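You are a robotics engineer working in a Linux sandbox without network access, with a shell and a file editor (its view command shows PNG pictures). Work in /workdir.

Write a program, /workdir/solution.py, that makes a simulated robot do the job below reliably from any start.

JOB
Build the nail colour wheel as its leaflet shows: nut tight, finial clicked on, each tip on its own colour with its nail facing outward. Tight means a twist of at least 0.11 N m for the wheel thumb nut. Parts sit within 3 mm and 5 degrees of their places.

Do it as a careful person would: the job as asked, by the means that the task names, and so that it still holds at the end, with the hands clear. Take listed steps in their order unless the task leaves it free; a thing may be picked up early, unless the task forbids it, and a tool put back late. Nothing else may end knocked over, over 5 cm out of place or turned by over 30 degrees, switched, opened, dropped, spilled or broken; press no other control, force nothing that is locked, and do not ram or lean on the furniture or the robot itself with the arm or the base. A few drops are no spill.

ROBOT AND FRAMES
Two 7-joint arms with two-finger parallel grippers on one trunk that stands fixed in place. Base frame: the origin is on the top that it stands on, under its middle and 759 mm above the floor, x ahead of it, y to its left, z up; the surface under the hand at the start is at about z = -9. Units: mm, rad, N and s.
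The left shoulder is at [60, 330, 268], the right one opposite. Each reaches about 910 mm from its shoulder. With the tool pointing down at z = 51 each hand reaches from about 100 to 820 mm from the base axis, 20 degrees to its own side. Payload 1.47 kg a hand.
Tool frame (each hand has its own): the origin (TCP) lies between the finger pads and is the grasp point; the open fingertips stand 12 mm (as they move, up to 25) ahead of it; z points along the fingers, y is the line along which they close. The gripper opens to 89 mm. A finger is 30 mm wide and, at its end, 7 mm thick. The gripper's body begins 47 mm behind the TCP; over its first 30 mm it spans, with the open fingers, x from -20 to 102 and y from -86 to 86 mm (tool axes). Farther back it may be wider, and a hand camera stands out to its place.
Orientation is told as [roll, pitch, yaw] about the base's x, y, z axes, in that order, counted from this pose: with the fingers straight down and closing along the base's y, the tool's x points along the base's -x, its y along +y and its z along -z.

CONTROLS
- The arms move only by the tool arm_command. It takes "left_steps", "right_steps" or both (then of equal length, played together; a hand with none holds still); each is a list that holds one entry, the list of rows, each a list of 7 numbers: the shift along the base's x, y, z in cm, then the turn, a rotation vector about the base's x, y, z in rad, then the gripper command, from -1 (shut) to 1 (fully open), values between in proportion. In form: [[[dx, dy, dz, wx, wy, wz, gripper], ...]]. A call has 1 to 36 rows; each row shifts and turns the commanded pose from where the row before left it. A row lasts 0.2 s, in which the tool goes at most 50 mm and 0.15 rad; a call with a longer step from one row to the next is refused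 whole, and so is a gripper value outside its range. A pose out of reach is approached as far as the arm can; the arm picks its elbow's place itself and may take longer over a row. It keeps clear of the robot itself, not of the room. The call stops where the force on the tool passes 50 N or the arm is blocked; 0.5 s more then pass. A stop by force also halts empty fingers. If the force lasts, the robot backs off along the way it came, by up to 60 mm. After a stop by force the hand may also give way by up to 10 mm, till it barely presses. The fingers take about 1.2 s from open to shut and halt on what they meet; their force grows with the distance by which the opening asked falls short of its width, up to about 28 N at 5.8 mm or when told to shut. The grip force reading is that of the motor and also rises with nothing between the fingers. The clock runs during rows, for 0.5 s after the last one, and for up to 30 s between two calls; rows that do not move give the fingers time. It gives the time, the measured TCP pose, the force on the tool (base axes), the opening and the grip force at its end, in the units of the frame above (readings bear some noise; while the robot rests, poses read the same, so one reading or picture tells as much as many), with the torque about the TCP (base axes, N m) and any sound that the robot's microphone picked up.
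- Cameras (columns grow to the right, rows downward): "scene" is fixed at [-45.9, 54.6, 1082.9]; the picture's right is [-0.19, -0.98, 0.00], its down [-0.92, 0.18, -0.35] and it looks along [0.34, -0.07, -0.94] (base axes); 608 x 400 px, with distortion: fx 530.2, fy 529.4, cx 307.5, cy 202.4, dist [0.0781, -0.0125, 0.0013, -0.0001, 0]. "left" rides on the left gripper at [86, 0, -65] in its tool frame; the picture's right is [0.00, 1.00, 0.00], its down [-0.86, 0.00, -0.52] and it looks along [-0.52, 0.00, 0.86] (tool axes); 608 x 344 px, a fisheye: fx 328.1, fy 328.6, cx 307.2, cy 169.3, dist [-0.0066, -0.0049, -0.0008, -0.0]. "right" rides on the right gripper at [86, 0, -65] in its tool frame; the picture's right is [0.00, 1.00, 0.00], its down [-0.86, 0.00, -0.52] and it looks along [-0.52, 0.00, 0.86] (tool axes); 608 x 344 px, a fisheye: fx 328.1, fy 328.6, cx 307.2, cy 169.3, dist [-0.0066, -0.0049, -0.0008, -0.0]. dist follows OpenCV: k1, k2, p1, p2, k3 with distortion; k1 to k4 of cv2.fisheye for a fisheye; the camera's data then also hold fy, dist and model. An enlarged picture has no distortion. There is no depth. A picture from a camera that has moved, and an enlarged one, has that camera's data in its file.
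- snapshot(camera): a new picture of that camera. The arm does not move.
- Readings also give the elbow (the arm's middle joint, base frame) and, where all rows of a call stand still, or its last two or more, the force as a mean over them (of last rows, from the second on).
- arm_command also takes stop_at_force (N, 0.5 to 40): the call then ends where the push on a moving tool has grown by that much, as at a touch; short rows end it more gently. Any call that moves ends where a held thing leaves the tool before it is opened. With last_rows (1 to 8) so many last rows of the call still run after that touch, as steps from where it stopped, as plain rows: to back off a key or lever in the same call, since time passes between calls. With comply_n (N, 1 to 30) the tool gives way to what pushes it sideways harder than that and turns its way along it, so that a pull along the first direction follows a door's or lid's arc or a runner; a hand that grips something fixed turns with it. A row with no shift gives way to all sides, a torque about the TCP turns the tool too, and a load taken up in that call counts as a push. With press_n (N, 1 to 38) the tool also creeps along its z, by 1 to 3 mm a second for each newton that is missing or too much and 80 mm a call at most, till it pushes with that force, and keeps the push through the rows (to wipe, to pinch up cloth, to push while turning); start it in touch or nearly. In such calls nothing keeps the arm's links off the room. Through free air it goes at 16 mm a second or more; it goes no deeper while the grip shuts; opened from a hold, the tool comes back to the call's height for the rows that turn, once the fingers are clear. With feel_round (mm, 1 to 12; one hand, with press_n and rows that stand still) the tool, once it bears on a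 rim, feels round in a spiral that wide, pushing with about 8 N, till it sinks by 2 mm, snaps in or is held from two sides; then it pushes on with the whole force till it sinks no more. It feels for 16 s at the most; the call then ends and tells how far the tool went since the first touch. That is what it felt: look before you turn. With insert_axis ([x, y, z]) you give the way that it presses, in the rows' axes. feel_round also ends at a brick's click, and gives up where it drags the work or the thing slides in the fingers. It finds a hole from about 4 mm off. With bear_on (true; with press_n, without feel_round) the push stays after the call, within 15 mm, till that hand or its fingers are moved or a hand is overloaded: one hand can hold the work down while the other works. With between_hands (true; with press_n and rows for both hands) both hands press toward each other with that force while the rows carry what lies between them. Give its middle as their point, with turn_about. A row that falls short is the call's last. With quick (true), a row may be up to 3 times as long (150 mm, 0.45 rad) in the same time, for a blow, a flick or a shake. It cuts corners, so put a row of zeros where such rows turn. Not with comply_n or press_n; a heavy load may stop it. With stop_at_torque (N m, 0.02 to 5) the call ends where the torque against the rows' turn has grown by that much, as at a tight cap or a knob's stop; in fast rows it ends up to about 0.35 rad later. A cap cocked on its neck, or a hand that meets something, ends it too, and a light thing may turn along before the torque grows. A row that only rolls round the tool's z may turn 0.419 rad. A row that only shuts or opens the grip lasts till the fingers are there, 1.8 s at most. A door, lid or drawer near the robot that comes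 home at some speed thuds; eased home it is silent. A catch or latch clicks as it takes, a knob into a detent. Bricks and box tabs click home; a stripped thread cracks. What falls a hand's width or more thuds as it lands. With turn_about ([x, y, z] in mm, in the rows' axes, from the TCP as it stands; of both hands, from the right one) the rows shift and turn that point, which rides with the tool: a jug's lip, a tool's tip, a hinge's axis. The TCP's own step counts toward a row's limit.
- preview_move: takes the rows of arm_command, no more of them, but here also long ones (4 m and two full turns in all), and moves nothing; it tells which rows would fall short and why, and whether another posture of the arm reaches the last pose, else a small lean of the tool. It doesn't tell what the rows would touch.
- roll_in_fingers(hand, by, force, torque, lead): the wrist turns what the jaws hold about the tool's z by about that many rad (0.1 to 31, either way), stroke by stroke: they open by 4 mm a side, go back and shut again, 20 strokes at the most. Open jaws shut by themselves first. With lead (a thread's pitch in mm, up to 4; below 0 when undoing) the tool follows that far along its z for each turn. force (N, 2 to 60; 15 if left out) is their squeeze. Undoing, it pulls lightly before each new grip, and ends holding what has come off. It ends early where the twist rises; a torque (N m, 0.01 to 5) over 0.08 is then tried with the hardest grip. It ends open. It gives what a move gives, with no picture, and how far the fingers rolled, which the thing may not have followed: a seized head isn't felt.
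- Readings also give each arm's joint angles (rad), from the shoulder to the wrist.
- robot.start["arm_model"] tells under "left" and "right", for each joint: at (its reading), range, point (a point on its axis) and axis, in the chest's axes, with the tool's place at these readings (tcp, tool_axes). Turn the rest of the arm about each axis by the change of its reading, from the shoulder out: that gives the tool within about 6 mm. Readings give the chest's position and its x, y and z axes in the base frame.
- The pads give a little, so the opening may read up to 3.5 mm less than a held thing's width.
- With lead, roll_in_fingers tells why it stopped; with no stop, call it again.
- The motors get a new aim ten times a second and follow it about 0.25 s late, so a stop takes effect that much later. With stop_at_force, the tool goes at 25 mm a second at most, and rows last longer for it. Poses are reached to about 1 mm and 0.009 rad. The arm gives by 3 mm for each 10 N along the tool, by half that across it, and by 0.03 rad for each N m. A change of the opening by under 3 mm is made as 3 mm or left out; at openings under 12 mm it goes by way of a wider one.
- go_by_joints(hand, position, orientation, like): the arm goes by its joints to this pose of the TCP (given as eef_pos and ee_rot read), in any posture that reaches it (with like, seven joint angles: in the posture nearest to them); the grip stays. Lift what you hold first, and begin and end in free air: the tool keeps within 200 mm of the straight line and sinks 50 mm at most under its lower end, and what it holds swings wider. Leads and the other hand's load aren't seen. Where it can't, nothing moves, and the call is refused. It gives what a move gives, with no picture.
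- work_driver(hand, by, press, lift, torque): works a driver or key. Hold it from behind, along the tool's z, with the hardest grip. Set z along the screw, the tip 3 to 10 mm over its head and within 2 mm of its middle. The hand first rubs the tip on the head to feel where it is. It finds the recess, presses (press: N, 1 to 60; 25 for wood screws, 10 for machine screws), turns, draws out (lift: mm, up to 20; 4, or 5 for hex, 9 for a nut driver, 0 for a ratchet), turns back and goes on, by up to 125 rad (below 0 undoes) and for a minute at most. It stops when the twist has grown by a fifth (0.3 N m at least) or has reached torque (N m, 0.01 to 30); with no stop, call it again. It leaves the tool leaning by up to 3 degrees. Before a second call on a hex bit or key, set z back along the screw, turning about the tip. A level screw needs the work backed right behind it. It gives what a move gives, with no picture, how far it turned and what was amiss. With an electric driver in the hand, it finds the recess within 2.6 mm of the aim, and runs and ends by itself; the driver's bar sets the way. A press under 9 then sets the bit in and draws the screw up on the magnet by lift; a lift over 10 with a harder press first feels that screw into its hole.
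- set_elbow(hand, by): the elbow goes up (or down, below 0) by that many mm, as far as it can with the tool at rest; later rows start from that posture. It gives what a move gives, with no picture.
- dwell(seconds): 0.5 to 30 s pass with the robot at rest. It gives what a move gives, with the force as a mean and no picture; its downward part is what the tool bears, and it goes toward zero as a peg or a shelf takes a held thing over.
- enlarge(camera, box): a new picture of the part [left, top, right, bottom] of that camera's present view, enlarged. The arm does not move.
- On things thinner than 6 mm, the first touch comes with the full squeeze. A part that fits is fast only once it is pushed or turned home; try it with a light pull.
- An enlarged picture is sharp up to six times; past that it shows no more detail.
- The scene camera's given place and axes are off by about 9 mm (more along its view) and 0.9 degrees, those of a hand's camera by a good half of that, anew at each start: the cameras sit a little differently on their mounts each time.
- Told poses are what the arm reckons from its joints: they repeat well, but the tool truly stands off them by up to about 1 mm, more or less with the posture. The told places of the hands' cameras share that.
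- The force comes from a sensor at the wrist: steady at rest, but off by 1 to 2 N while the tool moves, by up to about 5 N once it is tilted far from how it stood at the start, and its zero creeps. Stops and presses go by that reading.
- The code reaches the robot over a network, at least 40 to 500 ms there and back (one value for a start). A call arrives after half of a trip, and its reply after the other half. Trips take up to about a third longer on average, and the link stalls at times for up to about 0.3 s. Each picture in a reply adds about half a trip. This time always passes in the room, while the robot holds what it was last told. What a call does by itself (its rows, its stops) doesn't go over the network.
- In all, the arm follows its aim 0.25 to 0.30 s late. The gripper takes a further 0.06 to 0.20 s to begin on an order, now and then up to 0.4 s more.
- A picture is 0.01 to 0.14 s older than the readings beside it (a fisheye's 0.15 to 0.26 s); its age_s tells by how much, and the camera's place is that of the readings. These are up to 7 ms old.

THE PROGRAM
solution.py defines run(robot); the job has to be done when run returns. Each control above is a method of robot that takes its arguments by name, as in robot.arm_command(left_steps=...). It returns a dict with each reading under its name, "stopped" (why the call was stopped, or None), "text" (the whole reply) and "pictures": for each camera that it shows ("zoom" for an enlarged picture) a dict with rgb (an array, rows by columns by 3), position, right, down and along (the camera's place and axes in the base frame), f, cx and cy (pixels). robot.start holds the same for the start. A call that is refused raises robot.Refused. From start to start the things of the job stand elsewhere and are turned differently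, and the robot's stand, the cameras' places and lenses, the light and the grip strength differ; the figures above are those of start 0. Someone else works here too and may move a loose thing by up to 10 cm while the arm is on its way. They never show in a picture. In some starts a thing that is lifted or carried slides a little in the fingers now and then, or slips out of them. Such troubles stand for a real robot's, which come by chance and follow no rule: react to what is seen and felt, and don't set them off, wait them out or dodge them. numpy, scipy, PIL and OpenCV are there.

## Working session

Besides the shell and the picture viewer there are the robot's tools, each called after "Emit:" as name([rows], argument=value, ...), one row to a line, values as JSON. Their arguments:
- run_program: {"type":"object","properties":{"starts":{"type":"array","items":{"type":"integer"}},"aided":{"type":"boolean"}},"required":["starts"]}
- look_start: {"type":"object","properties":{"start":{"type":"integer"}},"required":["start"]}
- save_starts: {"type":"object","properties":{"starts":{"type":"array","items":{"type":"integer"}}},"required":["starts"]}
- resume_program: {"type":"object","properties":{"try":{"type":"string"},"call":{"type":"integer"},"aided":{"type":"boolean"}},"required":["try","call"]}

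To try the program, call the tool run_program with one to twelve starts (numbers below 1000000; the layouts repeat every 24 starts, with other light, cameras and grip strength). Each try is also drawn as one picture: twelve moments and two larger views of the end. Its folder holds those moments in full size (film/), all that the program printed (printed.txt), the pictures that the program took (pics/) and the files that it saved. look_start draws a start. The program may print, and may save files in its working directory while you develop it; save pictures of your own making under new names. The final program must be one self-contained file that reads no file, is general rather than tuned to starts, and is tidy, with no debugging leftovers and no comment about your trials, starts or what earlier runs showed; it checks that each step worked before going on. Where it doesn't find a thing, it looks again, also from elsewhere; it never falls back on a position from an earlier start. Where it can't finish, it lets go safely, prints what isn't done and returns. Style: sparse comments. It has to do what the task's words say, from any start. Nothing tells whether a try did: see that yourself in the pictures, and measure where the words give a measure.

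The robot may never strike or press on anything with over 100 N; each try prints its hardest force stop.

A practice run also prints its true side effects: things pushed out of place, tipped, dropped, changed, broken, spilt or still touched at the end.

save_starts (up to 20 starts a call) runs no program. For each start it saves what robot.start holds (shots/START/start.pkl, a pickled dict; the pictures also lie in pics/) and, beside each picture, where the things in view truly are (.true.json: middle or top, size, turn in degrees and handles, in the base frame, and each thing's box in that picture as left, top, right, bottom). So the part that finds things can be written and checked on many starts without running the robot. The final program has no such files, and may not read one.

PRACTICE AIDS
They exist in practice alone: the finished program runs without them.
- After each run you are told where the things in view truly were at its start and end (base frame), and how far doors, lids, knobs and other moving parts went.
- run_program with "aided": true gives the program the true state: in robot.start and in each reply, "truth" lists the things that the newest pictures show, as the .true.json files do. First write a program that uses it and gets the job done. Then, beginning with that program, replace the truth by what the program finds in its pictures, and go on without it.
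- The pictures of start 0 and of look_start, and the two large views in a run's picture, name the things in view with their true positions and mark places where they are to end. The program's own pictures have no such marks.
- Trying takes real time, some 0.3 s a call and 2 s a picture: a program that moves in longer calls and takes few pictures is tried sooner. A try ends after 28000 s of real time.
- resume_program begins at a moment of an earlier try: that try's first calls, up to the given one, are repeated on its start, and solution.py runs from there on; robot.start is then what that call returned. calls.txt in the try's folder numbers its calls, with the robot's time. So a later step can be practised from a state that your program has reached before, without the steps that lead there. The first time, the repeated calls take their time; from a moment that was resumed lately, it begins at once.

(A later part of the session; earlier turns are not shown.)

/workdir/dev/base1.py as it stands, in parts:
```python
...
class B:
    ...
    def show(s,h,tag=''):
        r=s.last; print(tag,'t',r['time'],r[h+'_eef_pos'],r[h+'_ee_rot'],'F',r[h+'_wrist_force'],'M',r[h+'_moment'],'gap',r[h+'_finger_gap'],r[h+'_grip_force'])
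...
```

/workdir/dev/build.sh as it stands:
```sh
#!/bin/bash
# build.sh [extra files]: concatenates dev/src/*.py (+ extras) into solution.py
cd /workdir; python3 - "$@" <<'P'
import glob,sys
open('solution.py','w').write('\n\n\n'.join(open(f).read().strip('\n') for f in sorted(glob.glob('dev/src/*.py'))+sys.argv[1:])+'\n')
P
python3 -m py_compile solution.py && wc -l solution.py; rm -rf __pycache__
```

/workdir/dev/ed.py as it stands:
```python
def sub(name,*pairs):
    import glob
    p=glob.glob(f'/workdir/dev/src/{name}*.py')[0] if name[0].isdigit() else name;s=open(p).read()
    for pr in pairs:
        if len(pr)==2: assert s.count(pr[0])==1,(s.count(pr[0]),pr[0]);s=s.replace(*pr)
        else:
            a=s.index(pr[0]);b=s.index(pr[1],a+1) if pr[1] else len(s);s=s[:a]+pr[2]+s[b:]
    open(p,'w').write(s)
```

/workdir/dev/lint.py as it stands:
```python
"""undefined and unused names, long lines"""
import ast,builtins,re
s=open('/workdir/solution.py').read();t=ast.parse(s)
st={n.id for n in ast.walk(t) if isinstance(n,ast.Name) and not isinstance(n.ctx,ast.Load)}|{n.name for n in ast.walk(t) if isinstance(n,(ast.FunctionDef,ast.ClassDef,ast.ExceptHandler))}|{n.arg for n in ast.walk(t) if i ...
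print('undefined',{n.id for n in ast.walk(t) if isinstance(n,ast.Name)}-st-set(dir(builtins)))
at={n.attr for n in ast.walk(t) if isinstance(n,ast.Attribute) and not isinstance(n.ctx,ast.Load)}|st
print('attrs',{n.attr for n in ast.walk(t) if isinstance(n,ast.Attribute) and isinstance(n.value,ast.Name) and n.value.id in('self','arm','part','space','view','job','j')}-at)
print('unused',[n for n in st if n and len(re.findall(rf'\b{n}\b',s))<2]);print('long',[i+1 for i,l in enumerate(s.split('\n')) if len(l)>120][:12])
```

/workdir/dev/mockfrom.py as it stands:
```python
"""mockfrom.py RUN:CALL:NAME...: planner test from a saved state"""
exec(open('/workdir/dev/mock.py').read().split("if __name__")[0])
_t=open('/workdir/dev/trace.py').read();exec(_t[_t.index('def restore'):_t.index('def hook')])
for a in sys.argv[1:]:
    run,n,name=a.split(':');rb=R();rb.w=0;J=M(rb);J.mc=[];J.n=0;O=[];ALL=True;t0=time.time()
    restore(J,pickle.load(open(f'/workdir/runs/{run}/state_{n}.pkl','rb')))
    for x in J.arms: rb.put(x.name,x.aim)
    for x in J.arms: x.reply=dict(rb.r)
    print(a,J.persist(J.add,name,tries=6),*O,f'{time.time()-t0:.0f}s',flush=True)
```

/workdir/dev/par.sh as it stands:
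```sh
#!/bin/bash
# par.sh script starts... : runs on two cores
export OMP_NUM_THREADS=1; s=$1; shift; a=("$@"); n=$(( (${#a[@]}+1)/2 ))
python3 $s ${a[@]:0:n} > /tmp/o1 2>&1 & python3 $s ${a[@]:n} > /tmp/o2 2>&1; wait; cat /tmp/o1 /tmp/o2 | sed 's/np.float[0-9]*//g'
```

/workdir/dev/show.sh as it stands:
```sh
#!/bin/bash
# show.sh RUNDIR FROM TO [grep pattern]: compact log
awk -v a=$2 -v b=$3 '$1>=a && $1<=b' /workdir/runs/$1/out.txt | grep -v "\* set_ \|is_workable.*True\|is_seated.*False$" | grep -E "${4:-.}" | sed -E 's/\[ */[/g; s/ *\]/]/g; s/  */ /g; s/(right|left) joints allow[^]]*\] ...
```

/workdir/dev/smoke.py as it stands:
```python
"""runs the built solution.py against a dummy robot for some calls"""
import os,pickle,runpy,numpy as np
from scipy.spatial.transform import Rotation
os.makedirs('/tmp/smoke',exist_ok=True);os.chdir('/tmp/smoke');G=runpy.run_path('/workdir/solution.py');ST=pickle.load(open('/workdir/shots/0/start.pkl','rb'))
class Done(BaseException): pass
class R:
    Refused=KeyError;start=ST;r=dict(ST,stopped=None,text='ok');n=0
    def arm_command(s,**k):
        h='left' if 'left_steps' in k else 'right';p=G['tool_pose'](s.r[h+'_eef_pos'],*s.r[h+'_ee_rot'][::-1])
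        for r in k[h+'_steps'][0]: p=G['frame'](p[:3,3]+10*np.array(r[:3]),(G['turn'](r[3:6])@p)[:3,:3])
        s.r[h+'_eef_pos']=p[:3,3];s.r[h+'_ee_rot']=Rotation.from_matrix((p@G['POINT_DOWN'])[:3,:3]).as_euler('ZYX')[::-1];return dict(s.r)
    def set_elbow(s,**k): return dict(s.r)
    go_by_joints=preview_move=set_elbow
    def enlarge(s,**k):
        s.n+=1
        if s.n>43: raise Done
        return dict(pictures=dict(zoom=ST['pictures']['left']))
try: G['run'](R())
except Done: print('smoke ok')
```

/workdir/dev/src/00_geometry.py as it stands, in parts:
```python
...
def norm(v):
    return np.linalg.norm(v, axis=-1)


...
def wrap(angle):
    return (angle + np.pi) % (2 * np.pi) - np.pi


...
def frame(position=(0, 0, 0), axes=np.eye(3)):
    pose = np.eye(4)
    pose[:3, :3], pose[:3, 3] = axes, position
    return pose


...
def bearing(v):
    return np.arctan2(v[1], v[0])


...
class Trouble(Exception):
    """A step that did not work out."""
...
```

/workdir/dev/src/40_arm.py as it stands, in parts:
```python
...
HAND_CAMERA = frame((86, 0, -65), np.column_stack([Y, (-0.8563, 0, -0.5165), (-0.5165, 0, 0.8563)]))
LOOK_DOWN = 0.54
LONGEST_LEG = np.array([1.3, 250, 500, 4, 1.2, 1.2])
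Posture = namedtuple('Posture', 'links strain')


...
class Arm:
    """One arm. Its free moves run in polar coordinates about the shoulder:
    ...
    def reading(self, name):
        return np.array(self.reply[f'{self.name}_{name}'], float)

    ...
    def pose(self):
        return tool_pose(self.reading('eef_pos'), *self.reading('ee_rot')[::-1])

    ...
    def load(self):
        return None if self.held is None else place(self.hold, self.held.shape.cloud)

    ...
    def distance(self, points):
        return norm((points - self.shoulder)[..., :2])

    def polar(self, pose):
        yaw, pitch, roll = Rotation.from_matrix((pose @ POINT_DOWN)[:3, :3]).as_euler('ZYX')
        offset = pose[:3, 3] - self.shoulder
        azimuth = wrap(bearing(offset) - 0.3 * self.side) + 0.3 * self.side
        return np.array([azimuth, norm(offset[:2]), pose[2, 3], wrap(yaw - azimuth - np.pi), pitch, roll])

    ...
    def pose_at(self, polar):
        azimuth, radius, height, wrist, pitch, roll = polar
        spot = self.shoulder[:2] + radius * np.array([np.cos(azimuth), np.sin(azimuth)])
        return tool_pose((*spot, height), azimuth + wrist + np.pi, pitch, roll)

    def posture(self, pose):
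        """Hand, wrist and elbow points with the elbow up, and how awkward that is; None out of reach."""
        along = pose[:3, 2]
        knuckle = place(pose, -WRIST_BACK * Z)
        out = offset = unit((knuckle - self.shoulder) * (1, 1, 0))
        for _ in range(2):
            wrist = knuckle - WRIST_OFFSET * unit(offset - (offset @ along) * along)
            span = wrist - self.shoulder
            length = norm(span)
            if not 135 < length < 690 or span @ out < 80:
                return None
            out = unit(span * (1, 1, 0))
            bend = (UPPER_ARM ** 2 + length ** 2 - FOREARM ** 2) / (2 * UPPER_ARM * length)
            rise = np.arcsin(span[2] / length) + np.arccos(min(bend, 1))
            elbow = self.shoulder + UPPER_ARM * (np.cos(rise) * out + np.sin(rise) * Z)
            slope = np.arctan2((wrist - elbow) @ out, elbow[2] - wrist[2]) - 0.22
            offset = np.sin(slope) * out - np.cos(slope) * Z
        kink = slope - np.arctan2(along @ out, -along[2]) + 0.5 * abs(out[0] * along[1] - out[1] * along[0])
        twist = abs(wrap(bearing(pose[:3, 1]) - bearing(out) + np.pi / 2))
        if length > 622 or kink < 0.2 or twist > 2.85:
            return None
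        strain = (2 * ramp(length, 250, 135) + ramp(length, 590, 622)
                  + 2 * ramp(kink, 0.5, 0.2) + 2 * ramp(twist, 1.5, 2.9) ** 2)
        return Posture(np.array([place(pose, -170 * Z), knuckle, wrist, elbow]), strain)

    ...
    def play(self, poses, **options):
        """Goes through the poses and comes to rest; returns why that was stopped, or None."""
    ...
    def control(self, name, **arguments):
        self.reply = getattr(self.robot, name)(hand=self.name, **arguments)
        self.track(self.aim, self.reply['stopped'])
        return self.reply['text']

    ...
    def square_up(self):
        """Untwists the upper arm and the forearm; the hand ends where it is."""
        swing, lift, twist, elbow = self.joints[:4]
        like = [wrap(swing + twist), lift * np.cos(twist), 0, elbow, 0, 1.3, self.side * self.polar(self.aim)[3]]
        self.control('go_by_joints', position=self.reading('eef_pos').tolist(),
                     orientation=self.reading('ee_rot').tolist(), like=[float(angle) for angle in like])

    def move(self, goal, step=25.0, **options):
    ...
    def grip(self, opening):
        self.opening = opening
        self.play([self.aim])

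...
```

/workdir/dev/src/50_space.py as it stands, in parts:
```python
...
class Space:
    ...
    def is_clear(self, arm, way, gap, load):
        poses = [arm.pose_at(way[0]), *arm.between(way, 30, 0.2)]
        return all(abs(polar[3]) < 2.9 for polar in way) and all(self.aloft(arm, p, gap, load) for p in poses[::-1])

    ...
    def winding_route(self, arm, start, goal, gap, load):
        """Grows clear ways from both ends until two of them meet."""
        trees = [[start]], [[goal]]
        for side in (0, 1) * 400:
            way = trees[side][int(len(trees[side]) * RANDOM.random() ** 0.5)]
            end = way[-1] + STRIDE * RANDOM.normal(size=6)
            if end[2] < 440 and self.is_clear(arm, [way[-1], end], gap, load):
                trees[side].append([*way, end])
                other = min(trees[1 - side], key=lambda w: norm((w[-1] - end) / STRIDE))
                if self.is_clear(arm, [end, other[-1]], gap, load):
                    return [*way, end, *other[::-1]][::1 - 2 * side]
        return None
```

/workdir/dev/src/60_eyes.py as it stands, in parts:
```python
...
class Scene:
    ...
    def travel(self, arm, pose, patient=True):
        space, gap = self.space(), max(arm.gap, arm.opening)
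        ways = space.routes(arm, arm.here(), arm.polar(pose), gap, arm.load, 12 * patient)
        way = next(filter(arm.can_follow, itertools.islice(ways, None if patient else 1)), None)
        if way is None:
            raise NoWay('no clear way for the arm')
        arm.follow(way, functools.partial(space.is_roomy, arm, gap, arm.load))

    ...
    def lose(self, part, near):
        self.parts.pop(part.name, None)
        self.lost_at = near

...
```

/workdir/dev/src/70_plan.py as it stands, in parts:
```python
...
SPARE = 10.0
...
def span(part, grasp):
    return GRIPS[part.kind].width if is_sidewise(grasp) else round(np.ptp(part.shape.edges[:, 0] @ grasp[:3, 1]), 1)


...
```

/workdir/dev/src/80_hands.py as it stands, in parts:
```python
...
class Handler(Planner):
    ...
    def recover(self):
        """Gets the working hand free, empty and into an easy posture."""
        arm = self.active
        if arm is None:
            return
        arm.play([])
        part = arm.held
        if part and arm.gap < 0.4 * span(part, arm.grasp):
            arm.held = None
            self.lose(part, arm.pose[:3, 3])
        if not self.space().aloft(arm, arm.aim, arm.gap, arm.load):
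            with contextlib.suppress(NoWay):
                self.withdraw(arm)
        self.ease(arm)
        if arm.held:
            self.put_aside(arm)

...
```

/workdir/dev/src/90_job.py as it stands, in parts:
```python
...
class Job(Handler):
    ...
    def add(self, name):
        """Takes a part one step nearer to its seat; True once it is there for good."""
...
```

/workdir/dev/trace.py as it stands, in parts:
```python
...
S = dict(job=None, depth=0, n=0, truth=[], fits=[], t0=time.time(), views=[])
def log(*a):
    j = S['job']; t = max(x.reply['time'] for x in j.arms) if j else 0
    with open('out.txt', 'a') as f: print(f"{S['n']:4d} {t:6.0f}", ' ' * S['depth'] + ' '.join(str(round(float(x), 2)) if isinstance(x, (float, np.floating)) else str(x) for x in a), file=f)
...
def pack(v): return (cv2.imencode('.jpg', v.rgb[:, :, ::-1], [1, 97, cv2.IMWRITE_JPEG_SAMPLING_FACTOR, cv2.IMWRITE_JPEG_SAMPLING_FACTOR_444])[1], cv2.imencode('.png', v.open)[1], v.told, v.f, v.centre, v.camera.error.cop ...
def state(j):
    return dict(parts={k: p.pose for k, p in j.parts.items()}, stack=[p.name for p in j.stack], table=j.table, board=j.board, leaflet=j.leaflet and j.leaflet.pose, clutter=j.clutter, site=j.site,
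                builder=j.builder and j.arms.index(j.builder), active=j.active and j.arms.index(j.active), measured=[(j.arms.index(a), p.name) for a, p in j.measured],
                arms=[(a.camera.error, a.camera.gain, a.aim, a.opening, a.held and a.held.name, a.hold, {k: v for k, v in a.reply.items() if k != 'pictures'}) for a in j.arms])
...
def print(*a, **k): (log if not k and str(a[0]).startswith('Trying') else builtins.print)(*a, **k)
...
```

View /workdir/runs/030_start1013/film.png

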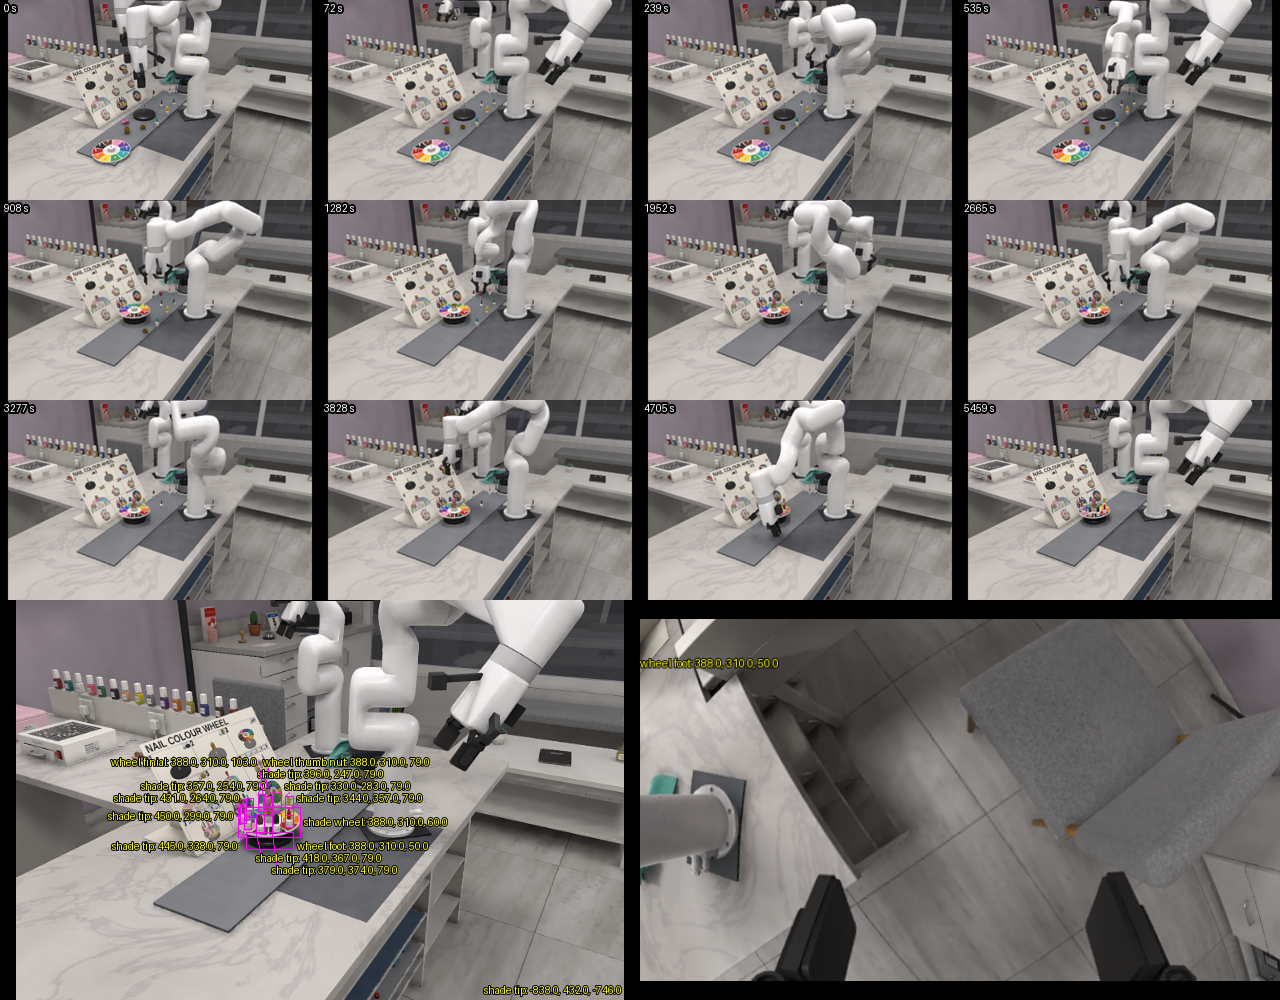

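```bash
cd /workdir && W=210 dev/show.sh 030_start1013 1100 1466 | grep -v 'go_b\|recover\|Trying\|add or' | sed -E "s/in \[.*_answer'\]//" | awk '{k=$3" "$4" "$5; if(k==p && $3=="is_workable"){c++}else{if(c)print "   (x"c" more)"; c=0; print}; p=k}' | head -70
```

```text
1103 1858 check_hold l 0.51 0.51 d [0.5 0.3 -0] [0 -0 0.8] gap 17.5 
1104 1858 fit_stack 1 True 0.74 [-0.1 0.1 0] [0 0 0] tilt 0.03
1104 1858 aim_at_seat l
1105 1858 * stop_=5 [-0.5 -0.2 15] F [1.7 0 0.2] 
1107 1863 * stop_=6 [0.6 -0.6 -1.2] F [1 -0.1 1.4] TOUCH
1109 1870 mount l q [0.3 -0.6 -0.1 2.8 -0.1 0.9 -0.4]
1120 1884 examine l [331 281 77] tip -> yellow[331.6 281.3 78.6]t0 0.65 
1120 1884 is_seated yellow[331.6 281.3 78.6]t0 True [-0.5 1.1 -0.1] [-0 -0 -1]
1120 1884 shift_part orange[-70.2 72.4 19]t0
1136 1915 !! Refused it found no way there; nothing moved  ([-2.33, 440.62, 285.03, 0.81, 0.0, 0.0], arr
1136 1915 examine l [-70 72 19] tip -> raised 
1137 1917 shift_part orange[-70.2 72.4 19]t0
1149 1935 examine l [-70 72 19] tip -> orange[-70.2 72.3 19.3]t0 0.53 
1149 1935 is_workable l orange[-70.2 72.3 19.3]t0 30 False False 5.82
   (x15 more)
1187 2010 examine r [-70 72 19] tip -> orange[-70.5 71.7 19.1]t0 0.46 
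1187 2010 is_workable r orange[-70.5 71.7 19.1]t0 30 False False 11.89
   (x13 more)
1208 2052 !! Refused it found no way there; nothing moved  ([-2.33, 441.46, 285.24, 0.82, 0.0, 0.0], arr
1208 2052 examine l [-70 72 19] tip -> raised 
1209 2054 shift_part orange[-70.5 71.7 19.1]t0
1222 2073 examine l [-70 72 19] tip -> orange[-70.3 72.3 19.3]t0 0.53 
1222 2073 is_workable l orange[-70.3 72.3 19.3]t0 30 False False 6.0
   (x15 more)
1260 2147 examine r [-70 72 19] tip -> orange[-70.6 71.6 18.8]t0 0.46 
1260 2147 is_workable r orange[-70.6 71.6 18.8]t0 30 False False 11.32
   (x13 more)
1280 2187 !! Refused it found no way there; nothing moved  ([-2.33, 441.61, 284.89, 0.81, -0.0, 0.0], ar
1280 2187 examine l [-71 72 19] tip -> raised 
1281 2188 shift_part orange[-70.6 71.6 18.8]t0
1294 2208 examine l [-71 72 19] tip -> orange[-70.4 72.3 19.2]t0 0.52 
1294 2208 is_workable l orange[-70.4 72.3 19.2]t0 30 False False 5.87
   (x15 more)
1337 2293 examine r [-70 72 19] tip -> orange[-70.6 71.8 19]t0 0.46 
1337 2293 is_workable r orange[-70.6 71.8 19]t0 30 False False 11.78
   (x11 more)
1357 2333 !! Refused it found no way there; nothing moved  ([-2.33, 441.42, 285.08, 0.81, 0.0, 0.0], arr
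1357 2333 examine l [-71 72 19] tip -> raised 
1361 2337 shift_part orange[-70.6 71.8 19]t0
1374 2357 examine l [-71 72 19] tip -> orange[-70.3 72.4 19.4]t0 0.53 
1374 2357 is_workable l orange[-70.3 72.4 19.4]t0 30 False False 5.93
   (x15 more)
1416 2440 examine r [-70 72 19] tip -> orange[-70.1 71.9 19.6]t0 0.46 
1416 2440 is_workable r orange[-70.1 71.9 19.6]t0 30 False False 11.89
   (x11 more)
1436 2479 examine l [-70 72 20] tip -> orange[-70.2 72.5 19.5]t0 0.51 
1444 2501 pick l orange[-70.2 72.5 19.5]t0 0.51 [-0.1 -0.2 -0] polar [-2.06, 286.42, 26.24, -1.89, -0.4, -0.0] bite 9.77 gap 17.5 q [1.8 -0.1 0.4 2.9 -0.9 0.4 -0.9]
1464 2544 * [142 554.9 164.1] F [0.2 1.2 1.2] heard: thud | the held thing left the tool; the commanded pose is now the measured one
1464 2546 !! Trouble the held thing left the tool; the commanded pose is now the measured one in ['shift_part', 'try_moving', '<genexpr>', 'try_plan', 'park', 'carry', 'travel', 'follow'] ([1.22, 239.38, 164.1,
1465 2546 * [142.3 555.1 164.3] F [0.1 0.9 1.4] heard: thud, thud, thud
1465 2547 seek 
1465 2547 check_round [142 555 164]
1465 2547 hunt_round [142 555 164]
```

```bash
cd /workdir && s(){ echo "== $1"; W=${4:-210} dev/show.sh 030_start$1 $2 $3 | grep -v 'go_b\|recover\|Trying\| add ' | sed -E "s/'control', 'call.*_answer'\]//; s/'shift_part', 'try_moving', '<genexpr>', //" | awk '{k=$3" "$4" "$5; if(k==p && $3=="is_workable"){c++}else{if(c)print "   (x"c" more)"; c=0; print}; p=k}'; }; s 1021 548 600; s 1021 945 1010; s 1021 1462 1510;  s 1016 350 385;  s 1016 665 700; s 1025 195 250; s 1031 738 790
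```

```text
== 1021
 548 839 examine r [455 -452 15] nut -> nut[455.3 -452.1 15.3]t0 0.72 
 556 856 pick r nut[455.3 -452.1 15.3]t0 0.62 [0.3 0.1 -0] polar [-0.3, 413.75, 36.38, -1.19, -0.0, -0.0] bite 11.5 gap 25.6 q [-0.6 0.2 0.3 2.5 -0.1 0.5 1.3]
 557 856 * [455.3 -451.7 66.6] F [0.1 -0.1 -0.9] the held thing left the tool; the commanded pose is now the measured one
 557 858 !! Trouble the held thing left the tool; the commanded pose is now the measured one in ['try_plan', 'withdraw'] ([-0.3, 413.61, 66.6, -1.19, 0.0, -0.0], array([
 558 859 seek 
 558 859 check_round [455 -452 67]
 568 872 examine r [409 -551 8] tip -> purple[409.5 -551.6 8.7]t90 0.64 
 577 884 examine r [319 -433 8] tip -> yellow[318.8 -433.8 8.3]t91 0.75 
 586 895 examine r [504 -419 32] tip -> black[504.2 -418.8 32.4]t0 0.69 
 595 906 examine r [439 -411 32] tip -> blue[439 -411.4 32.6]t0 0.64 
 595 906 hunt_round [455 -452 67]
== 1021
 946 1586 examine r [271 -52 32] tip -> yellow[271.6 -51.9 32.2]t0 0.67 
 954 1600 pick r yellow[271.6 -51.9 32.2]t0 0.62 [-0.1 0.1 -0] polar [0.92, 349.63, 40.46, 1.97, -0.0, -0.0] bite 10.0 gap 17.9 q [1.1 0 -0.1 2.7 0 0.5 -2]
 955 1600 * [271.9 -51.5 70.5] F [-0.8 0.6 -0.2] the held thing left the tool; the commanded pose is now the measured one
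 955 1602 !! Trouble the held thing left the tool; the commanded pose is now the measured one in ['try_plan', 'withdraw'] ([0.92, 349.95, 70.5, 1.98, 0.0, 0.0], array([1
 957 1604 seek 
 957 1604 check_round [272 -52 70]
 957 1604 hunt_round [272 -52 70]
 959 1604 * [339.6 137.3 290.4] F [-0.7 0.4 -0.5] heard: thud | the held thing left the tool; the commanded pose is now the measured one
 959 1607 !! Trouble the held thing left the tool; the commanded pose is now the measured one in ['hunt_round', 'close_ups', 'look', 'travel', 'follow'] ([1.03, 544.56, 290.4, 1.45, 0.0, 0.0], array([1.1, 0.2, 
 960 1608 seek 
 960 1608 comb [373 -240 74] 84
 985 1667 examine r [358 -308 60] -> 0.22 
 995 1679 examine r [436 -270 58] -> 0.21 
1005 1693 examine r [391 -293 65] -> green[381.4 -303.1 83.4]t0 0.71 
== 1021
1468 2422 pick r pink[595.9 -573.5 32.6]t0 0.58 [0.1 -0.4 -0] polar [-0.43, 588.52, 40.66, 1.94, 0.0, 0.0] bite 10.0 gap 17.9 q [-0.7 0.6 0.3 1.7 -0.2 0.8 -1.8]
1471 2423 * [462 -231.1 136.6] F [-0.6 0.7 -0.2] the held thing left the tool; the commanded pose is now the measured one
1471 2426 !! Trouble the held thing left the tool; the commanded pose is now the measured one in ['aim_at_seat', 'carry', 'travel', 'follow'] ([0.24, 413.99, 136.6, -0.0, 0.0, 0.0], array([-0.1, -0.1, 0.4, 2.4,
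1471 2426 aim_at_seat r
1471 2426 mount r q [-0.1 -0.1 0.4 2.4 0 0.8 -0]
1472 2428 seek 
1472 2428 check_round [462 -231 137]
1472 2428 hunt_round [462 -231 137]
1485 2444 hunt 
1494 2457 examine r [512 -288 33] -> pink[512 -288.8 32.6]t0 0.65 
1494 2457 shift_part pink[512 -288.8 32.6]t0
1503 2469 examine r [512 -289 33] tip -> pink[512.1 -288.9 32.4]t0 0.66 
== 1016
 351 518 examine r [244 -345 -1] tip -> green[244.5 -344.3 0]t91 0.69 
 351 518 is_workable r green[244.5 -344.3 0]t91 30 False False 10.27
   (x5 more)
 367 553 examine l [245 -344 0] tip -> green[244.5 -343.9 -0]t91 0.65 
 369 558 !! NoWay no clear way for the arm in ['pick', 'travel'] ([-1.17, 691.77, 109.0, -0.14, -0.0, 0.0], array([1.1, 0.9, 0.1, 1 , -0.1, 1.2, -0.1]))
 369 558 pick l green[244.5 -343.9 -0]t91 polar [-1.17, 691.77, 109.0, -0.14, -0.0, 0.0] bite 7.0 gap 28.1 q [1.1 0.9 0.1 1 -0.1 1.2 -0.1]
 372 564 unwind l
 378 575 shift_part green[244.5 -343.9 -0]t91
== 1016
 669 1197 examine r [359 -47 2] finial -> finial[358.3 -47.1 2.8]t77 0.65 
 680 1218 pick r finial[358.3 -47.1 2.8]t77 0.58 [0.2 0.3 -0] polar [0.74, 410.55, 21.9, -1.64, -0.17, 0.0] bite 7.38 gap 25.2 q [0.1 0.3 0.5 2.5 0.1 0.5 1.5]
 681 1220 !! NoWay no clear way for the arm in ['try_plan', 'park', 'carry', 'travel'] ([0.74, 410.5, 51.82, -1.63, -0.17, 0.0], array([0.1, 0.2, 0.6, 2.5, 0.2, 0.6, 1.4
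 682 1223 put_aside r
 684 1228 set_down [202.2 -24.7 8.4] [1.07, 348.94, 60.37, -1.06, -0.2, 0.0]
 685 1228 * stop_=5 [0.3 -0.2 4.8] F [0.4 -0.3 0.1] 
 686 1230 * stop_=3.5 [0.6 -0.1 -0.2] F [0.5 0.4 0.3] TOUCH
 689 1236 unwind r
 693 1243 shift_part finial[218.3 -24.9 12.2]t79
== 1025
 195 326 examine r [409 -356 33] -> red[408.8 -355.9 30.6]t0 0.61 
 205 342 examine r [376 -106 6] -> finial[376.5 -105.5 11.9]t113 0.59 
 205 342 hunt 
 205 342 hunt 
 205 342 seek 
 205 342 stand_foot 
 216 359 examine r [256 -320 52] foot -> 0.03 
 216 359 !! Trouble the foot is no longer in its place in ['stand_foot', 'locate'] ([0.19, 161.96, 295.25, 2.47, -0.0, 0.0], array([0 , -1.2, 0.1, 2.6, 0.1, 1.7, -2.6]))
 217 361 seek 
 217 361 check_round [256 -320 52]
 228 378 examine r [409 -356 31] tip -> red[408.8 -355.7 30.4]t0 0.6 
 228 378 hunt_round [256 -320 52]
 239 395 hunt 
== 1031
 744 1221 pick r orange[562.6 -680.5 23.4]t0 0.55 [-0.3 0.5 -0] polar [-0.61, 612.83, 31.56, -1.42, -0.0, -0.0] bite 10.0 gap 17.9 q [-0.4 0.7 -0.3 1.6 0.3 0.8 1.3]
 747 1222 * [563.2 -680.2 151.7] F [0.3 0.7 0.4] the held thing left the tool; the commanded pose is now the measured one
 747 1224 !! Trouble the held thing left the tool; the commanded pose is now the measured one in ['aim_at_seat', 'carry', 'travel', 'follow'] ([-0.61, 613.07, 151.7, -1.42, -0.0, -0.0], array([-0.4, 0.6, -0.3, 
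 747 1224 aim_at_seat r
 747 1224 mount r q [-0.4 0.6 -0.3 1.5 0.2 1.1 1.3]
 748 1225 seek 
 748 1225 check_round [563 -680 152]
 758 1236 examine r [554 -549 23] tip -> purple[553.6 -549.1 23.8]t0 0.5 
 758 1236 hunt_round [563 -680 152]
 768 1247 hunt 
 777 1259 examine r [616 -772 7] -> orange[615.6 -772 8]t91 0.69 
 777 1259 shift_part orange[615.6 -772 8]t91
 786 1269 examine r [616 -772 8] tip -> orange[615.6 -772.1 7.9]t91 0.67 
```

```bash
cd /workdir && cat > dev/s.sh <<'E'
#!/bin/bash
# s.sh RUN FROM TO [regex]: denser log
/workdir/dev/show.sh "$@" | grep -v 'go_b\|recover\|Trying\| add ' | sed -E "s/'control', 'call.*_answer'\]//; s/'shift_part', 'try_moving', '<genexpr>', //" | awk '{k=$3" "$4" "$5; if(k==p && $3=="is_workable"){c++}else{if(c)print "   (x"c" more)"; c=0; print}; p=k}'
E
chmod +x dev/s.sh; W=130 dev/s.sh 030_start1018 400 3000 'pick|set_down|is_work|!!|choose|seek' | head -90
```

```text
 443 518 !! NoWay no clear way for the arm in ['examine', 'close_ups', 'look', 'use', 'travel'] ([1.22, 158.43, 359.86, -3.7, -0.0
 450 545 seek 
 865 1179 choose_site l [384.2 385.1 -1.8] table -9.82 clutter 154
 882 1209 pick l collar[430.7 385.6 14]t0 0.62 [-0.6 0.1 -0] polar [0.15, 374.71, 41.47, 0.17, 0.0, -0.0] bite 12.0 gap 23.5 q [-0
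 885 1215 set_down [524.5 408 -1.8] [0.17, 470.81, 71.23, -1.21, -0.0, 0.0]
 907 1250 pick l foot[306.6 359.6 44.5]t0 0.54 [-1.8 0 0] polar [0.12, 253.17, 74.12, -0.22, -0.26, -0.0] bite 13.76 gap 8.1 q [-0
 909 1255 set_down [384.2 385.1 -1.8] [0.16, 335.23, 84.1, -0.27, -0.26, 0.0]
 925 1277 choose_site l [384.2 385.1 -1.8] table -9.82 clutter 154
 935 1298 pick l foot[383.3 384.8 44.6]t0 0.56 [-0.4 1.2 0] polar [0.17, 328.06, 74.75, -1.29, 0.0, 0.0] bite 14.0 gap 8.1 q [0.5 
 937 1301 set_down [384.2 385.1 -1.8] [0.17, 329.08, 86.2, -1.29, 0.0, 0.0]
 953 1324 choose_site l [383.9 384.7 -2.3] table -9.82 clutter 154
 993 1382 pick l collar[525.3 408.5 13.5]t0 0.69 [-0.2 -0.1 0] polar [0.17, 472.13, 40.67, -0.93, -0.0, -0.0] bite 12.0 gap 23.5 q
1034 1448 pick l wheel[556 564.4 9.9]t0 0.74 [0 -0.3 -0] polar [0.44, 548.67, 31.34, -1.01, 0.0, -0.0] bite 13.5 gap 31.6 q [-0.6 
1103 1553 pick l nut[336.9 234.4 6.4]t0 0.67 [-0.2 0.1 0] polar [-0.33, 295.92, 26.85, -0.2, -0.18, -0.0] bite 11.43 gap 25.5 q [-
1165 1801 pick l finial[375.7 127.6 2.5]t77 0.51 [-0.1 -0 -0] polar [-0.56, 373.38, 24.52, 0.37, 0.22, 0.26] bite 4.12 gap 25.5 q 
1171 1811 set_down [358.7 200.3 6.9] [-0.37, 327.25, 62.35, 1.41, 0.19, 0.0]
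1206 1862 pick l finial[366.2 214 10.5]t79 0.56 [-0.4 -0.2 -0] polar [-0.34, 331.02, 29.04, 1.44, -0.19, -0.13] bite 7.38 gap 25.5
1214 1878 set_down [474.2 532.4 -1.8] [0.52, 443.21, 50.44, -1.04, 1.18, 0.0]
1246 1925 pick l finial[473.6 532.8 14.8]t0 0.46 [-0.1 -0.1 -0] polar [0.46, 460.79, 35.75, 1.35, -0.0, 0.0] bite 9.5 gap 25.2 q [
1310 2036 pick l teal[128.2 47.1 23.6]t0 0.59 [-0.5 -0.4 0] polar [-1.32, 293.64, 30.74, 1.15, -0.35, -0.0] bite 9.82 gap 17.7 q [
1355 2114 pick l green[183 63.7 23.8]t0 0.56 [0.1 -0.2 -0] polar [-1.14, 296.61, 31.3, 0.05, -0.18, 0.0] bite 9.95 gap 17.7 q [0.6
1406 2210 pick l green[329 415.6 74.7]t0 0.59 [0.1 0 -0] polar [0.31, 282.3, 82.73, 1.35, -0.0, 0.0] bite 10.0 gap 17.7 q [-0.2 -0
1447 2279 pick l yellow[229 287.8 23.7]t0 0.6 [-0.2 -0.3 -0] polar [-0.25, 180.38, 30.53, -0.1, -0.35, -0.0] bite 9.82 gap 18.0 q 
1494 2352 is_workable r orange[53.8 213.1 16.1]t0 30 False False 4.54
   (x15 more)
1516 2393 is_workable l orange[53.7 213.4 15.4]t0 30 False False 9.85
   (x15 more)
1583 2512 !! Refused it found no way there; nothing moved in ['pick', 'travel', 'follow', 'square_up', 'control', 'call', 'call', 
1583 2512 pick l orange[53.7 213.6 15.2]t0 polar [-2.74, 318.82, 131.05, -1.36, -0.87, -0.25] bite 9.38 gap 28.1 q [2.5 -0.1 0.7 2
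1624 2581 is_workable r orange[53.5 213.3 15.9]t0 30 False False 4.52
   (x15 more)
1658 2649 pick l orange[53.6 213.5 15.2]t0 0.44 [1.1 0.8 0] polar [-1.71, 123.2, 21.35, -0.96, -0.66, 0.01] bite 9.31 gap 18.0 q [
1667 2673 set_down [480.9 539.9 -1.8] [0.5, 480.06, 57.41, 1.07, -0.66, 0.0]
1700 2724 pick l orange[481.2 540.4 23.7]t0 0.63 [0.4 0.3 -0] polar [0.46, 470.89, 31.73, 1.88, -0.0, -0.0] bite 10.0 gap 17.7 q [
1743 2800 pick l red[196.6 -23.8 23.1]t0 0.59 [-0.3 -0.4 0] polar [-1.2, 379.11, 31.24, 1.95, -0.0, -0.0] bite 10.0 gap 17.7 q [0.
1787 2875 pick l black[227.7 144.4 23.5]t0 0.58 [-0.1 0.1 -0] polar [-0.84, 253.31, 31.06, 0.03, -0.18, -0.0] bite 9.95 gap 18.0 q
1822 2939 is_workable l brown[-21.7 130.6 15.2]t0 60 False False 5.56
   (x3 more)
1937 3116 is_workable r brown[-21.5 130.8 15.5]t0 60 False False 5.74
1957 3153 is_workable l brown[-21.7 130.8 15.6]t0 30 False False 5.69
   (x7 more)
1967 3176 pick l brown[-21.7 130.8 15.6]t0 0.55 [0.3 0 -0] polar [-1.98, 217.79, 23.04, 2.16, 0.26, -0.0] bite 9.9 gap 18.0 q [1.8
1974 3189 set_down [345.8 205.6 -1.8] [-0.44, 310.85, 60.07, 1.49, 0.26, 0.0]
2021 3263 pick l brown[346.1 205.5 23.6]t0 0.6 [-0.1 0.1 -0] polar [-0.41, 312.13, 31.92, -1.39, 0.0, 0.0] bite 10.0 gap 17.7 q [1
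2060 3336 is_workable r pink[187.8 234.7 23.9]t0 30 False False 1.81
   (x3 more)
2071 3354 pick r pink[187.8 234.7 23.9]t0 0.55 [-0.3 0.2 -0] polar [1.34, 579.96, 31.78, -1.27, -0.13, -0.0] bite 9.97 gap 17.7 q 
2074 3360 set_down [299.5 153.1 -1.8] [1.12, 541.46, 60.8, 0.98, -0.13, 0.0]
2121 3442 pick l pink[299.4 153.1 23.3]t0 0.57 [-0.2 -0.2 -0] polar [-0.64, 297.73, 31.25, -0.76, 0.0, 0.0] bite 10.0 gap 18.0 q [
2178 3532 pick r purple[142.7 153.4 24]t0 0.6 [-0.1 -0.3 -0] polar [1.4, 493.14, 31.7, -0.44, -0.17, -0.0] bite 9.95 gap 17.7 q [1
2253 3660 pick l blue[218.8 15.1 23.4]t0 0.58 [-0.1 0.2 -0] polar [-1.11, 354.87, 31.29, -0.86, -0.18, -0.0] bite 9.95 gap 18.0 q 
```

```bash
cd /workdir && W=200 dev/s.sh 030_start1018 80 960 | grep -v '\* stop' | head -70;  W=200 dev/s.sh 030_start1018 1355 1400; awk '$1>=1494 && $1<=1494' runs/030_start1018/calls.txt
```

```text
 83 118 survey 
 83 118 hunt 
 96 172 examine r [197 -24 24] -> red[196.7 -24.2 24.2]t0 0.65 
 105 183 examine r [219 15 24] -> blue[218.6 15 24.1]t0 0.63 
 115 199 examine r [128 47 23] -> teal[128.5 46.5 23.9]t0 0.6 
 126 211 examine r [183 64 23] -> green[182.9 63.6 23.8]t0 0.62 
 144 242 examine l [375 128 2] -> finial[375.2 128.3 2.2]t77 0.6 
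 158 270 examine l [-22 131 13] -> brown[-21.7 131.1 15.8]t0 0.52 
 171 323 !! Refused it found no way there; nothing moved in ['examine', 'close_ups', 'look', 'use', 'travel', 'follow', 'square_up',  ([3.4, 370.51, 235.12, 2.29, 
 171 323 examine l [228 144 24] -> raised 
 172 325 hunt 
 305 428 !! Refused it found no way there; nothing moved in ['examine', 'close_ups', 'look', 'use', 'travel', 'follow', 'square_up',  ([3.4, 370.45, 370.05, 2.29, 
 305 428 examine l [228 144 24] -> raised 
 309 432 hunt 
 336 467 !! Refused it found no way there; nothing moved in ['examine', 'close_ups', 'look', 'travel', 'follow', 'square_up',  ([2.21, 355.88, 339.15, 1.13, 0.78, 
 336 467 examine l [228 144 24] -> raised 
 337 468 seek 
 337 468 comb [307 360 29] 84
 443 518 !! NoWay no clear way for the arm in ['examine', 'close_ups', 'look', 'use', 'travel'] ([1.22, 158.43, 359.86, -3.7, -0.0, 0.0], array([0.4, -1.5, -0.4, 2.3, -0.5, 2.2, -2.4]))
 443 518 examine l [238 301 41] -> raised 
 446 538 unwind l
 450 545 seek 
 450 545 comb [307 360 29] 84
 466 570 comb [556 564 19] 84
 504 652 examine l [555 494 7] tip 5 -> 0.24 
 504 652 examine l [554 493 4] -> 0.24 
 528 681 examine l [570 495 1] tip 5 -> 0.21 
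 528 681 examine l [578 497 2] -> 0.21 
 552 711 examine l [510 511 5] tip 5 -> 0.21 
 552 711 examine l [516 507 4] -> 0.21 
 578 746 examine l [605 524 2] collar 5 -> 0.21 
 578 746 examine l [613 524 2] -> 0.23 
 603 778 examine l [489 544 3] tip 5 -> 0.21 
 603 778 examine l [488 545 3] -> 0.21 
 627 809 examine l [621 586 5] tip 5 -> 0.2 
 627 809 examine l [623 580 5] -> 0.2 
 636 821 examine l [519 622 6] -> 0.21 
 660 852 examine l [622 565 1] collar 5 -> 0.2 
 660 852 examine l [616 554 4] -> 0.22 
 669 863 examine l [489 585 3] -> 0.2 
 694 894 examine l [596 621 2] tip 5 -> 0.21 
 694 894 examine l [596 620 4] -> 0.21 
 771 997 hunt 
 782 1035 examine l [228 144 24] -> black[227.8 144.6 23.6]t0 0.63 
 791 1046 examine l [142 154 22] -> purple[142.5 153.4 24.4]t0 0.61 
 805 1076 examine l [53 214 13] -> orange[53.9 213 16]t0 0.49 
 821 1105 examine l [188 234 25] -> pink[187.8 234.6 24]t0 0.59 
 834 1125 examine l [337 235 6] -> nut[336.5 234.1 6.4]t0 0.64 
 846 1147 examine l [229 287 24] -> yellow[229.3 287.2 23.7]t0 0.62 
 855 1162 examine l [431 386 13] -> collar[430.2 386.1 14.4]t0 0.27 
 855 1162 hunt 
 855 1162 hunt 
 855 1162 stand_foot 
 865 1179 examine l [307 360 45] foot -> foot[306.6 359.6 44.5]t0 0.58 
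 865 1179 choose_site l [384.2 385.1 -1.8] table -9.82 clutter 154
 865 1179 shift_part collar[430.2 386.1 14.4]t0
 874 1193 examine l [430 386 14] collar -> collar[430.7 385.6 14]t0 0.7 
 882 1209 pick l collar[430.7 385.6 14]t0 0.62 [-0.6 0.1 -0] polar [0.15, 374.71, 41.47, 0.17, 0.0, -0.0] bite 12.0 gap 23.5 q [-0.2 0.1 0 2.6 -0 0.5 0.2]
 885 1215 set_down [524.5 408 -1.8] [0.17, 470.81, 71.23, -1.21, -0.0, 0.0]
 899 1235 examine l [525 409 14] collar -> collar[524.7 408.5 14.1]t0 0.73 
 907 1250 pick l foot[306.6 359.6 44.5]t0 0.54 [-1.8 0 0] polar [0.12, 253.17, 74.12, -0.22, -0.26, -0.0] bite 13.76 gap 8.1 q [-0.2 -0.2 0.1 2.8 -0 0.9 -0.2]
 907 1250 haul_foot l
 909 1255 set_down [384.2 385.1 -1.8] [0.16, 335.23, 84.1, -0.27, -0.26, 0.0]
 914 1264 stand_foot 
 925 1277 examine l [384 385 45] foot -> foot[383.3 384.8 44.6]t0 0.6 
 925 1277 choose_site l [384.2 385.1 -1.8] table -9.82 clutter 154
 935 1298 pick l foot[383.3 384.8 44.6]t0 0.56 [-0.4 1.2 0] polar [0.17, 328.06, 74.75, -1.29, 0.0, 0.0] bite 14.0 gap 8.1 q [0.5 -0.2 -0.7 2.7 -0.2 0.6 -1.1]
 935 1298 haul_foot l
 937 1301 set_down [384.2 385.1 -1.8] [0.17, 329.08, 86.2, -1.29, 0.0, 0.0]
 941 1309 stand_foot 
1355 2114 pick l green[183 63.7 23.8]t0 0.56 [0.1 -0.2 -0] polar [-1.14, 296.61, 31.3, 0.05, -0.18, 0.0] bite 9.95 gap 17.7 q [0.6 -0 0.5 2.7 0 0.6 0]
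1361 2124 check_hold l 0.51 0.51 d [-0.4 0.4 0.6] [0 -0.7 0.5] gap 17.7 
1362 2124 fit_stack 1 True 0.75 [0.1 -0 0] [-0 0 0.6] tilt 0.06
1362 2124 aim_at_seat l
1363 2124 * stop_=5 [-0.5 0.5 14.9] F [-0.1 0.1 1.1] 
1365 2129 * stop_=6 [0.5 0.2 8.1] F [-0.1 0.2 0.8] TOUCH
1366 2132 * press=9 feel_=3 [-2.2 -1.4 -2.5] F [0 -0.3 9.4] went [-2.3, -1.7, -0.9]
1368 2154 mount l q [-0.3 -0.4 -0.1 2.8 0.1 0.9 1]
1379 2168 examine l [328 416 72] tip -> green[329 415.7 74.5]t0 0.66 
1379 2168 is_seated green[329 415.7 74.5]t0 False [0.4 2.5 -0.1] [0 -0.1 -2.1]
1379 2168 is_seated green[329 415.7 74.5]t0 False [0.4 2.5 -0.1] [0 -0.1 -2.1]
1379 2168 shift_part green[329 415.7 74.5]t0
1379 2168 measure_stack l
1388 2179 fit_stack 3 True 0.75 [-0.4 -0.2 0] [-0.1 -0 1.6] tilt 0.09
1398 2193 examine l [329 416 75] tip -> green[329 415.6 74.7]t0 0.64 
1494 2363.4 s set_elbow
```

```bash
cd /workdir && awk '$1>=1436 && $1<=1465{printf "%s ", substr($4,1,4)}' runs/030_start1013/calls.txt; echo; PYTHONPATH=dev python3 - <<'E'
from ed import sub
sub('40',("""LOOK_DOWN = 0.54
""","""LOOK_DOWN = 0.54
# The middle and the half width of the azimuths that the left arm uses; the right arm mirrors them.
SWING = (-0.5, 2.85)
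"""),
("""        azimuth = wrap(bearing(offset) - 0.3 * self.side) + 0.3 * self.side
""","""        azimuth = self.side * (SWING[0] + self.swing(pose))
"""),
("""    def polar(self, pose):
""","""    def swing(self, pose):
        return wrap(self.side * bearing(pose[:3, 3] - self.shoulder) - SWING[0])

    def polar(self, pose):
"""),
("""        offset = pose[:3, 3] - self.shoulder
        azimuth =""","        azimuth ="),
("np.array([azimuth, norm(offset[:2]), pose[2, 3],","np.array([azimuth, self.distance(pose[:3, 3]), pose[2, 3],"),
("kink < 0.2 or twist > 2.85:","kink < 0.2 or twist > 2.85 or abs(self.swing(pose)) > SWING[1]:"),
("""        self.control('go_by_joints', position=self.reading('eef_pos').tolist(),
                     orientation=self.reading('ee_rot').tolist(), like=[float(angle) for angle in like])
""","""        with contextlib.suppress(self.robot.Refused):
            self.control('go_by_joints', position=self.reading('eef_pos').tolist(),
                         orientation=self.reading('ee_rot').tolist(), like=[float(angle) for angle in like])
"""),
('"""Untwists the upper arm and the forearm; the hand ends where it is."""','"""Untwists the upper arm and the forearm if there is room; the hand ends where it is."""'))
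sub('50',("                    return [*way, end, *other[::-1]][::1 - 2 * side]\n        return None",
'''                    return self.shortened(arm, [*way, end, *other[::-1]][::1 - 2 * side], gap, load)
        return None

    def shortened(self, arm, way, gap, load):
        if len(way) < 3:
            return way
        farthest = next((k for k in range(len(way) - 1, 1, -1) if self.is_clear(arm, [way[0], way[k]], gap, load)), 1)
        return [way[0], *self.shortened(arm, way[farthest:], gap, load)]'''))
sub('80',("""        arm.play([])
        part = arm.held
        if part and arm.gap < 0.4 * span(part, arm.grasp):
            arm.held = None
            self.lose(part, arm.pose[:3, 3])
""","""        part, has_slipped = arm.held, 'left the tool' in str(arm.reply['stopped'])
        if not has_slipped:
            arm.play([])
        if part and (has_slipped or arm.gap < 0.4 * span(part, arm.grasp)):
            arm.held = None
            self.lose(part, arm.pose[:3, 3])
            arm.grip(span(part, arm.grasp) + SPARE)
"""))
E
python3 -c "
import pickle;print([k for k in pickle.load(open('/workdir/shots/0/start.pkl','rb'))])"
dev/build.sh; cat > /tmp/a.py <<'E'
s=open('/workdir/dev/mockfrom.py').read().split('\n');exec('\n'.join(s[:3]))
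_f=Arm.follow
def fo(a,w,*x):
    if a.held: print(np.array(w).round(2).tolist())
    return _f(a,w,*x)
Arm.follow=fo
exec('\n'.join(s[3:]))
E
timeout 500 python3 /tmp/a.py 030_start1013:1361:orange | cut -c1-700
```

```text
arm_ arm_ prev arm_ arm_ arm_ arm_ go_b arm_ arm_ arm_ arm_ set_ arm_ arm_ arm_ arm_ set_ arm_ arm_ arm_ arm_ prev arm_ go_b arm_ enla prev arm_ set_ 
['stopped', 'text', 'time', 'left_eef_pos', 'left_ee_rot', 'left_wrist_force', 'left_moment', 'left_finger_gap', 'left_grip_force', 'left_joint angles', 'left_elbow', 'right_eef_pos', 'right_ee_rot', 'right_wrist_force', 'right_moment', 'right_finger_gap', 'right_grip_force', 'right_joint angles', 'right_elbow', 'chest position', 'chest axes', 'pictures', 'arm_model']
2311 solution.py
[[-2.08, 285.88, 55.11, -1.83, -0.39, 0.0], [-2.32, 279.64, 155.41, -1.61, -0.47, 0.09], [-1.62, 227.93, 281.31, -2.5, -0.65, 0.16], [0.32, 439.87, 130.9, -1.61, 0.07, 0.01], [0.4, 386.39, 63.76, -0.93, -0.39, 0.0]]
[[0.43, 378.81, 65.73, 0.87, 0.0, -0.0], [0.43, 378.81, 146.74, 0.87, 0.0, -0.0], [-0.03, 264.82, 146.74, -1.18, -0.0, -0.0], [-0.03, 264.82, 146.74, -1.18, -0.0, -0.0]]
030_start1013:1361:orange True tip0(r289 l22 b9.8 c13)>0/l22 tip0(r379 l0 b10.0 c30) 30s
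```

```bash
cd /workdir && cat > dev/t_drop.py <<'E'
S['cap']=5400
_mount=Job.mount;DROPPED=set();WHICH=[]
def drop_mount(j,arm,goal):
    part=arm.held;rng=np.random.default_rng(int(arm.reply['time']*10))
    if not WHICH: WHICH.extend([rng.choice(['nut','finial','green']),'red','purple'])
    if part.name in DROPPED or part.name not in WHICH: return _mount(j,arm,goal)
    DROPPED.add(part.name);w=j.parts['wheel']
    for _ in range(40):
        a=rng.uniform(0,6.3);r=rng.uniform(20,100);h=rng.uniform(85,105)
        if part.name=='red': a=bearing(j.board[:3,1])+rng.uniform(-.9,.9);r=rng.uniform(80,98);h=rng.uniform(60,100)
        p=w.pose[:3,3]+r*np.array([np.cos(a),np.sin(a),0])+h*Z
        try: j.travel(arm,arm.pose_at([*arm.polar(frame(p))[:3],rng.uniform(-2,2),0,0]),False)
        except NoWay: continue
        arm.grip(40);arm.grip(0);T=arm.robot.snapshot(camera='scene').get('truth',[])
        log('DROP',part.name,'r',r,'z',p[2]-w.pose[2,3],[(np.round(t['centre']).tolist(),norm((t['centre']-w.middle)[:2]).round().item(),round(t['centre'][2]-w.pose[2,3]-5),t['tilt']) for t in T if part.kind in t['name'] and (t['tilt']>5 or part.kind!='tip') and norm(t['centre']-w.middle)<200])
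        raise Trouble('dropped')
    return _mount(j,arm,goal)
Job.mount=drop_mount
_close=Job.close_ups
def close_ups(j,arm,point,radius,count):
    V=_close(j,arm,point,radius,count)
    if radius>60 and DROPPED:
        with open('drops.pkl','ab') as o: pickle.dump((S['n'],point,radius,state(j),[pack(v) for v in V],S['truth']),o)
    return V
Job.close_ups=close_ups
E
df -h /workdir | tail -1; du -sh runs; dev/build.sh && python3 dev/lint.py && dev/par.sh dev/mock.py 29 34 24 44 | cut -c1-400; dev/build.sh dev/trace.py dev/t_drop.py && python3 dev/smoke.py
```

```text
/dev/vda        252G   22G   61G  26% /
20G	runs
2311 solution.py
undefined set()
attrs set()
unused []
long []
29 15/15 n24 72s/1326 mc3 fin79(r310 l11 b6.5 c30E0)>79/l11
34 14/14 n19 39s/1015 mc3 fin77(r375 l29 b4.5 c2)>79/l26
24 15/15 n19 29s/955 mc4 tip91(r740 l16 b4.5 c30)>90/l15
44 15/15 n19 39s/916 mc4 fin79(r488 l4 b7.3 c21)>79/l4 tip91(r653 l14 b6.9 c15)>90/l15
2452 solution.py
smoke ok
```

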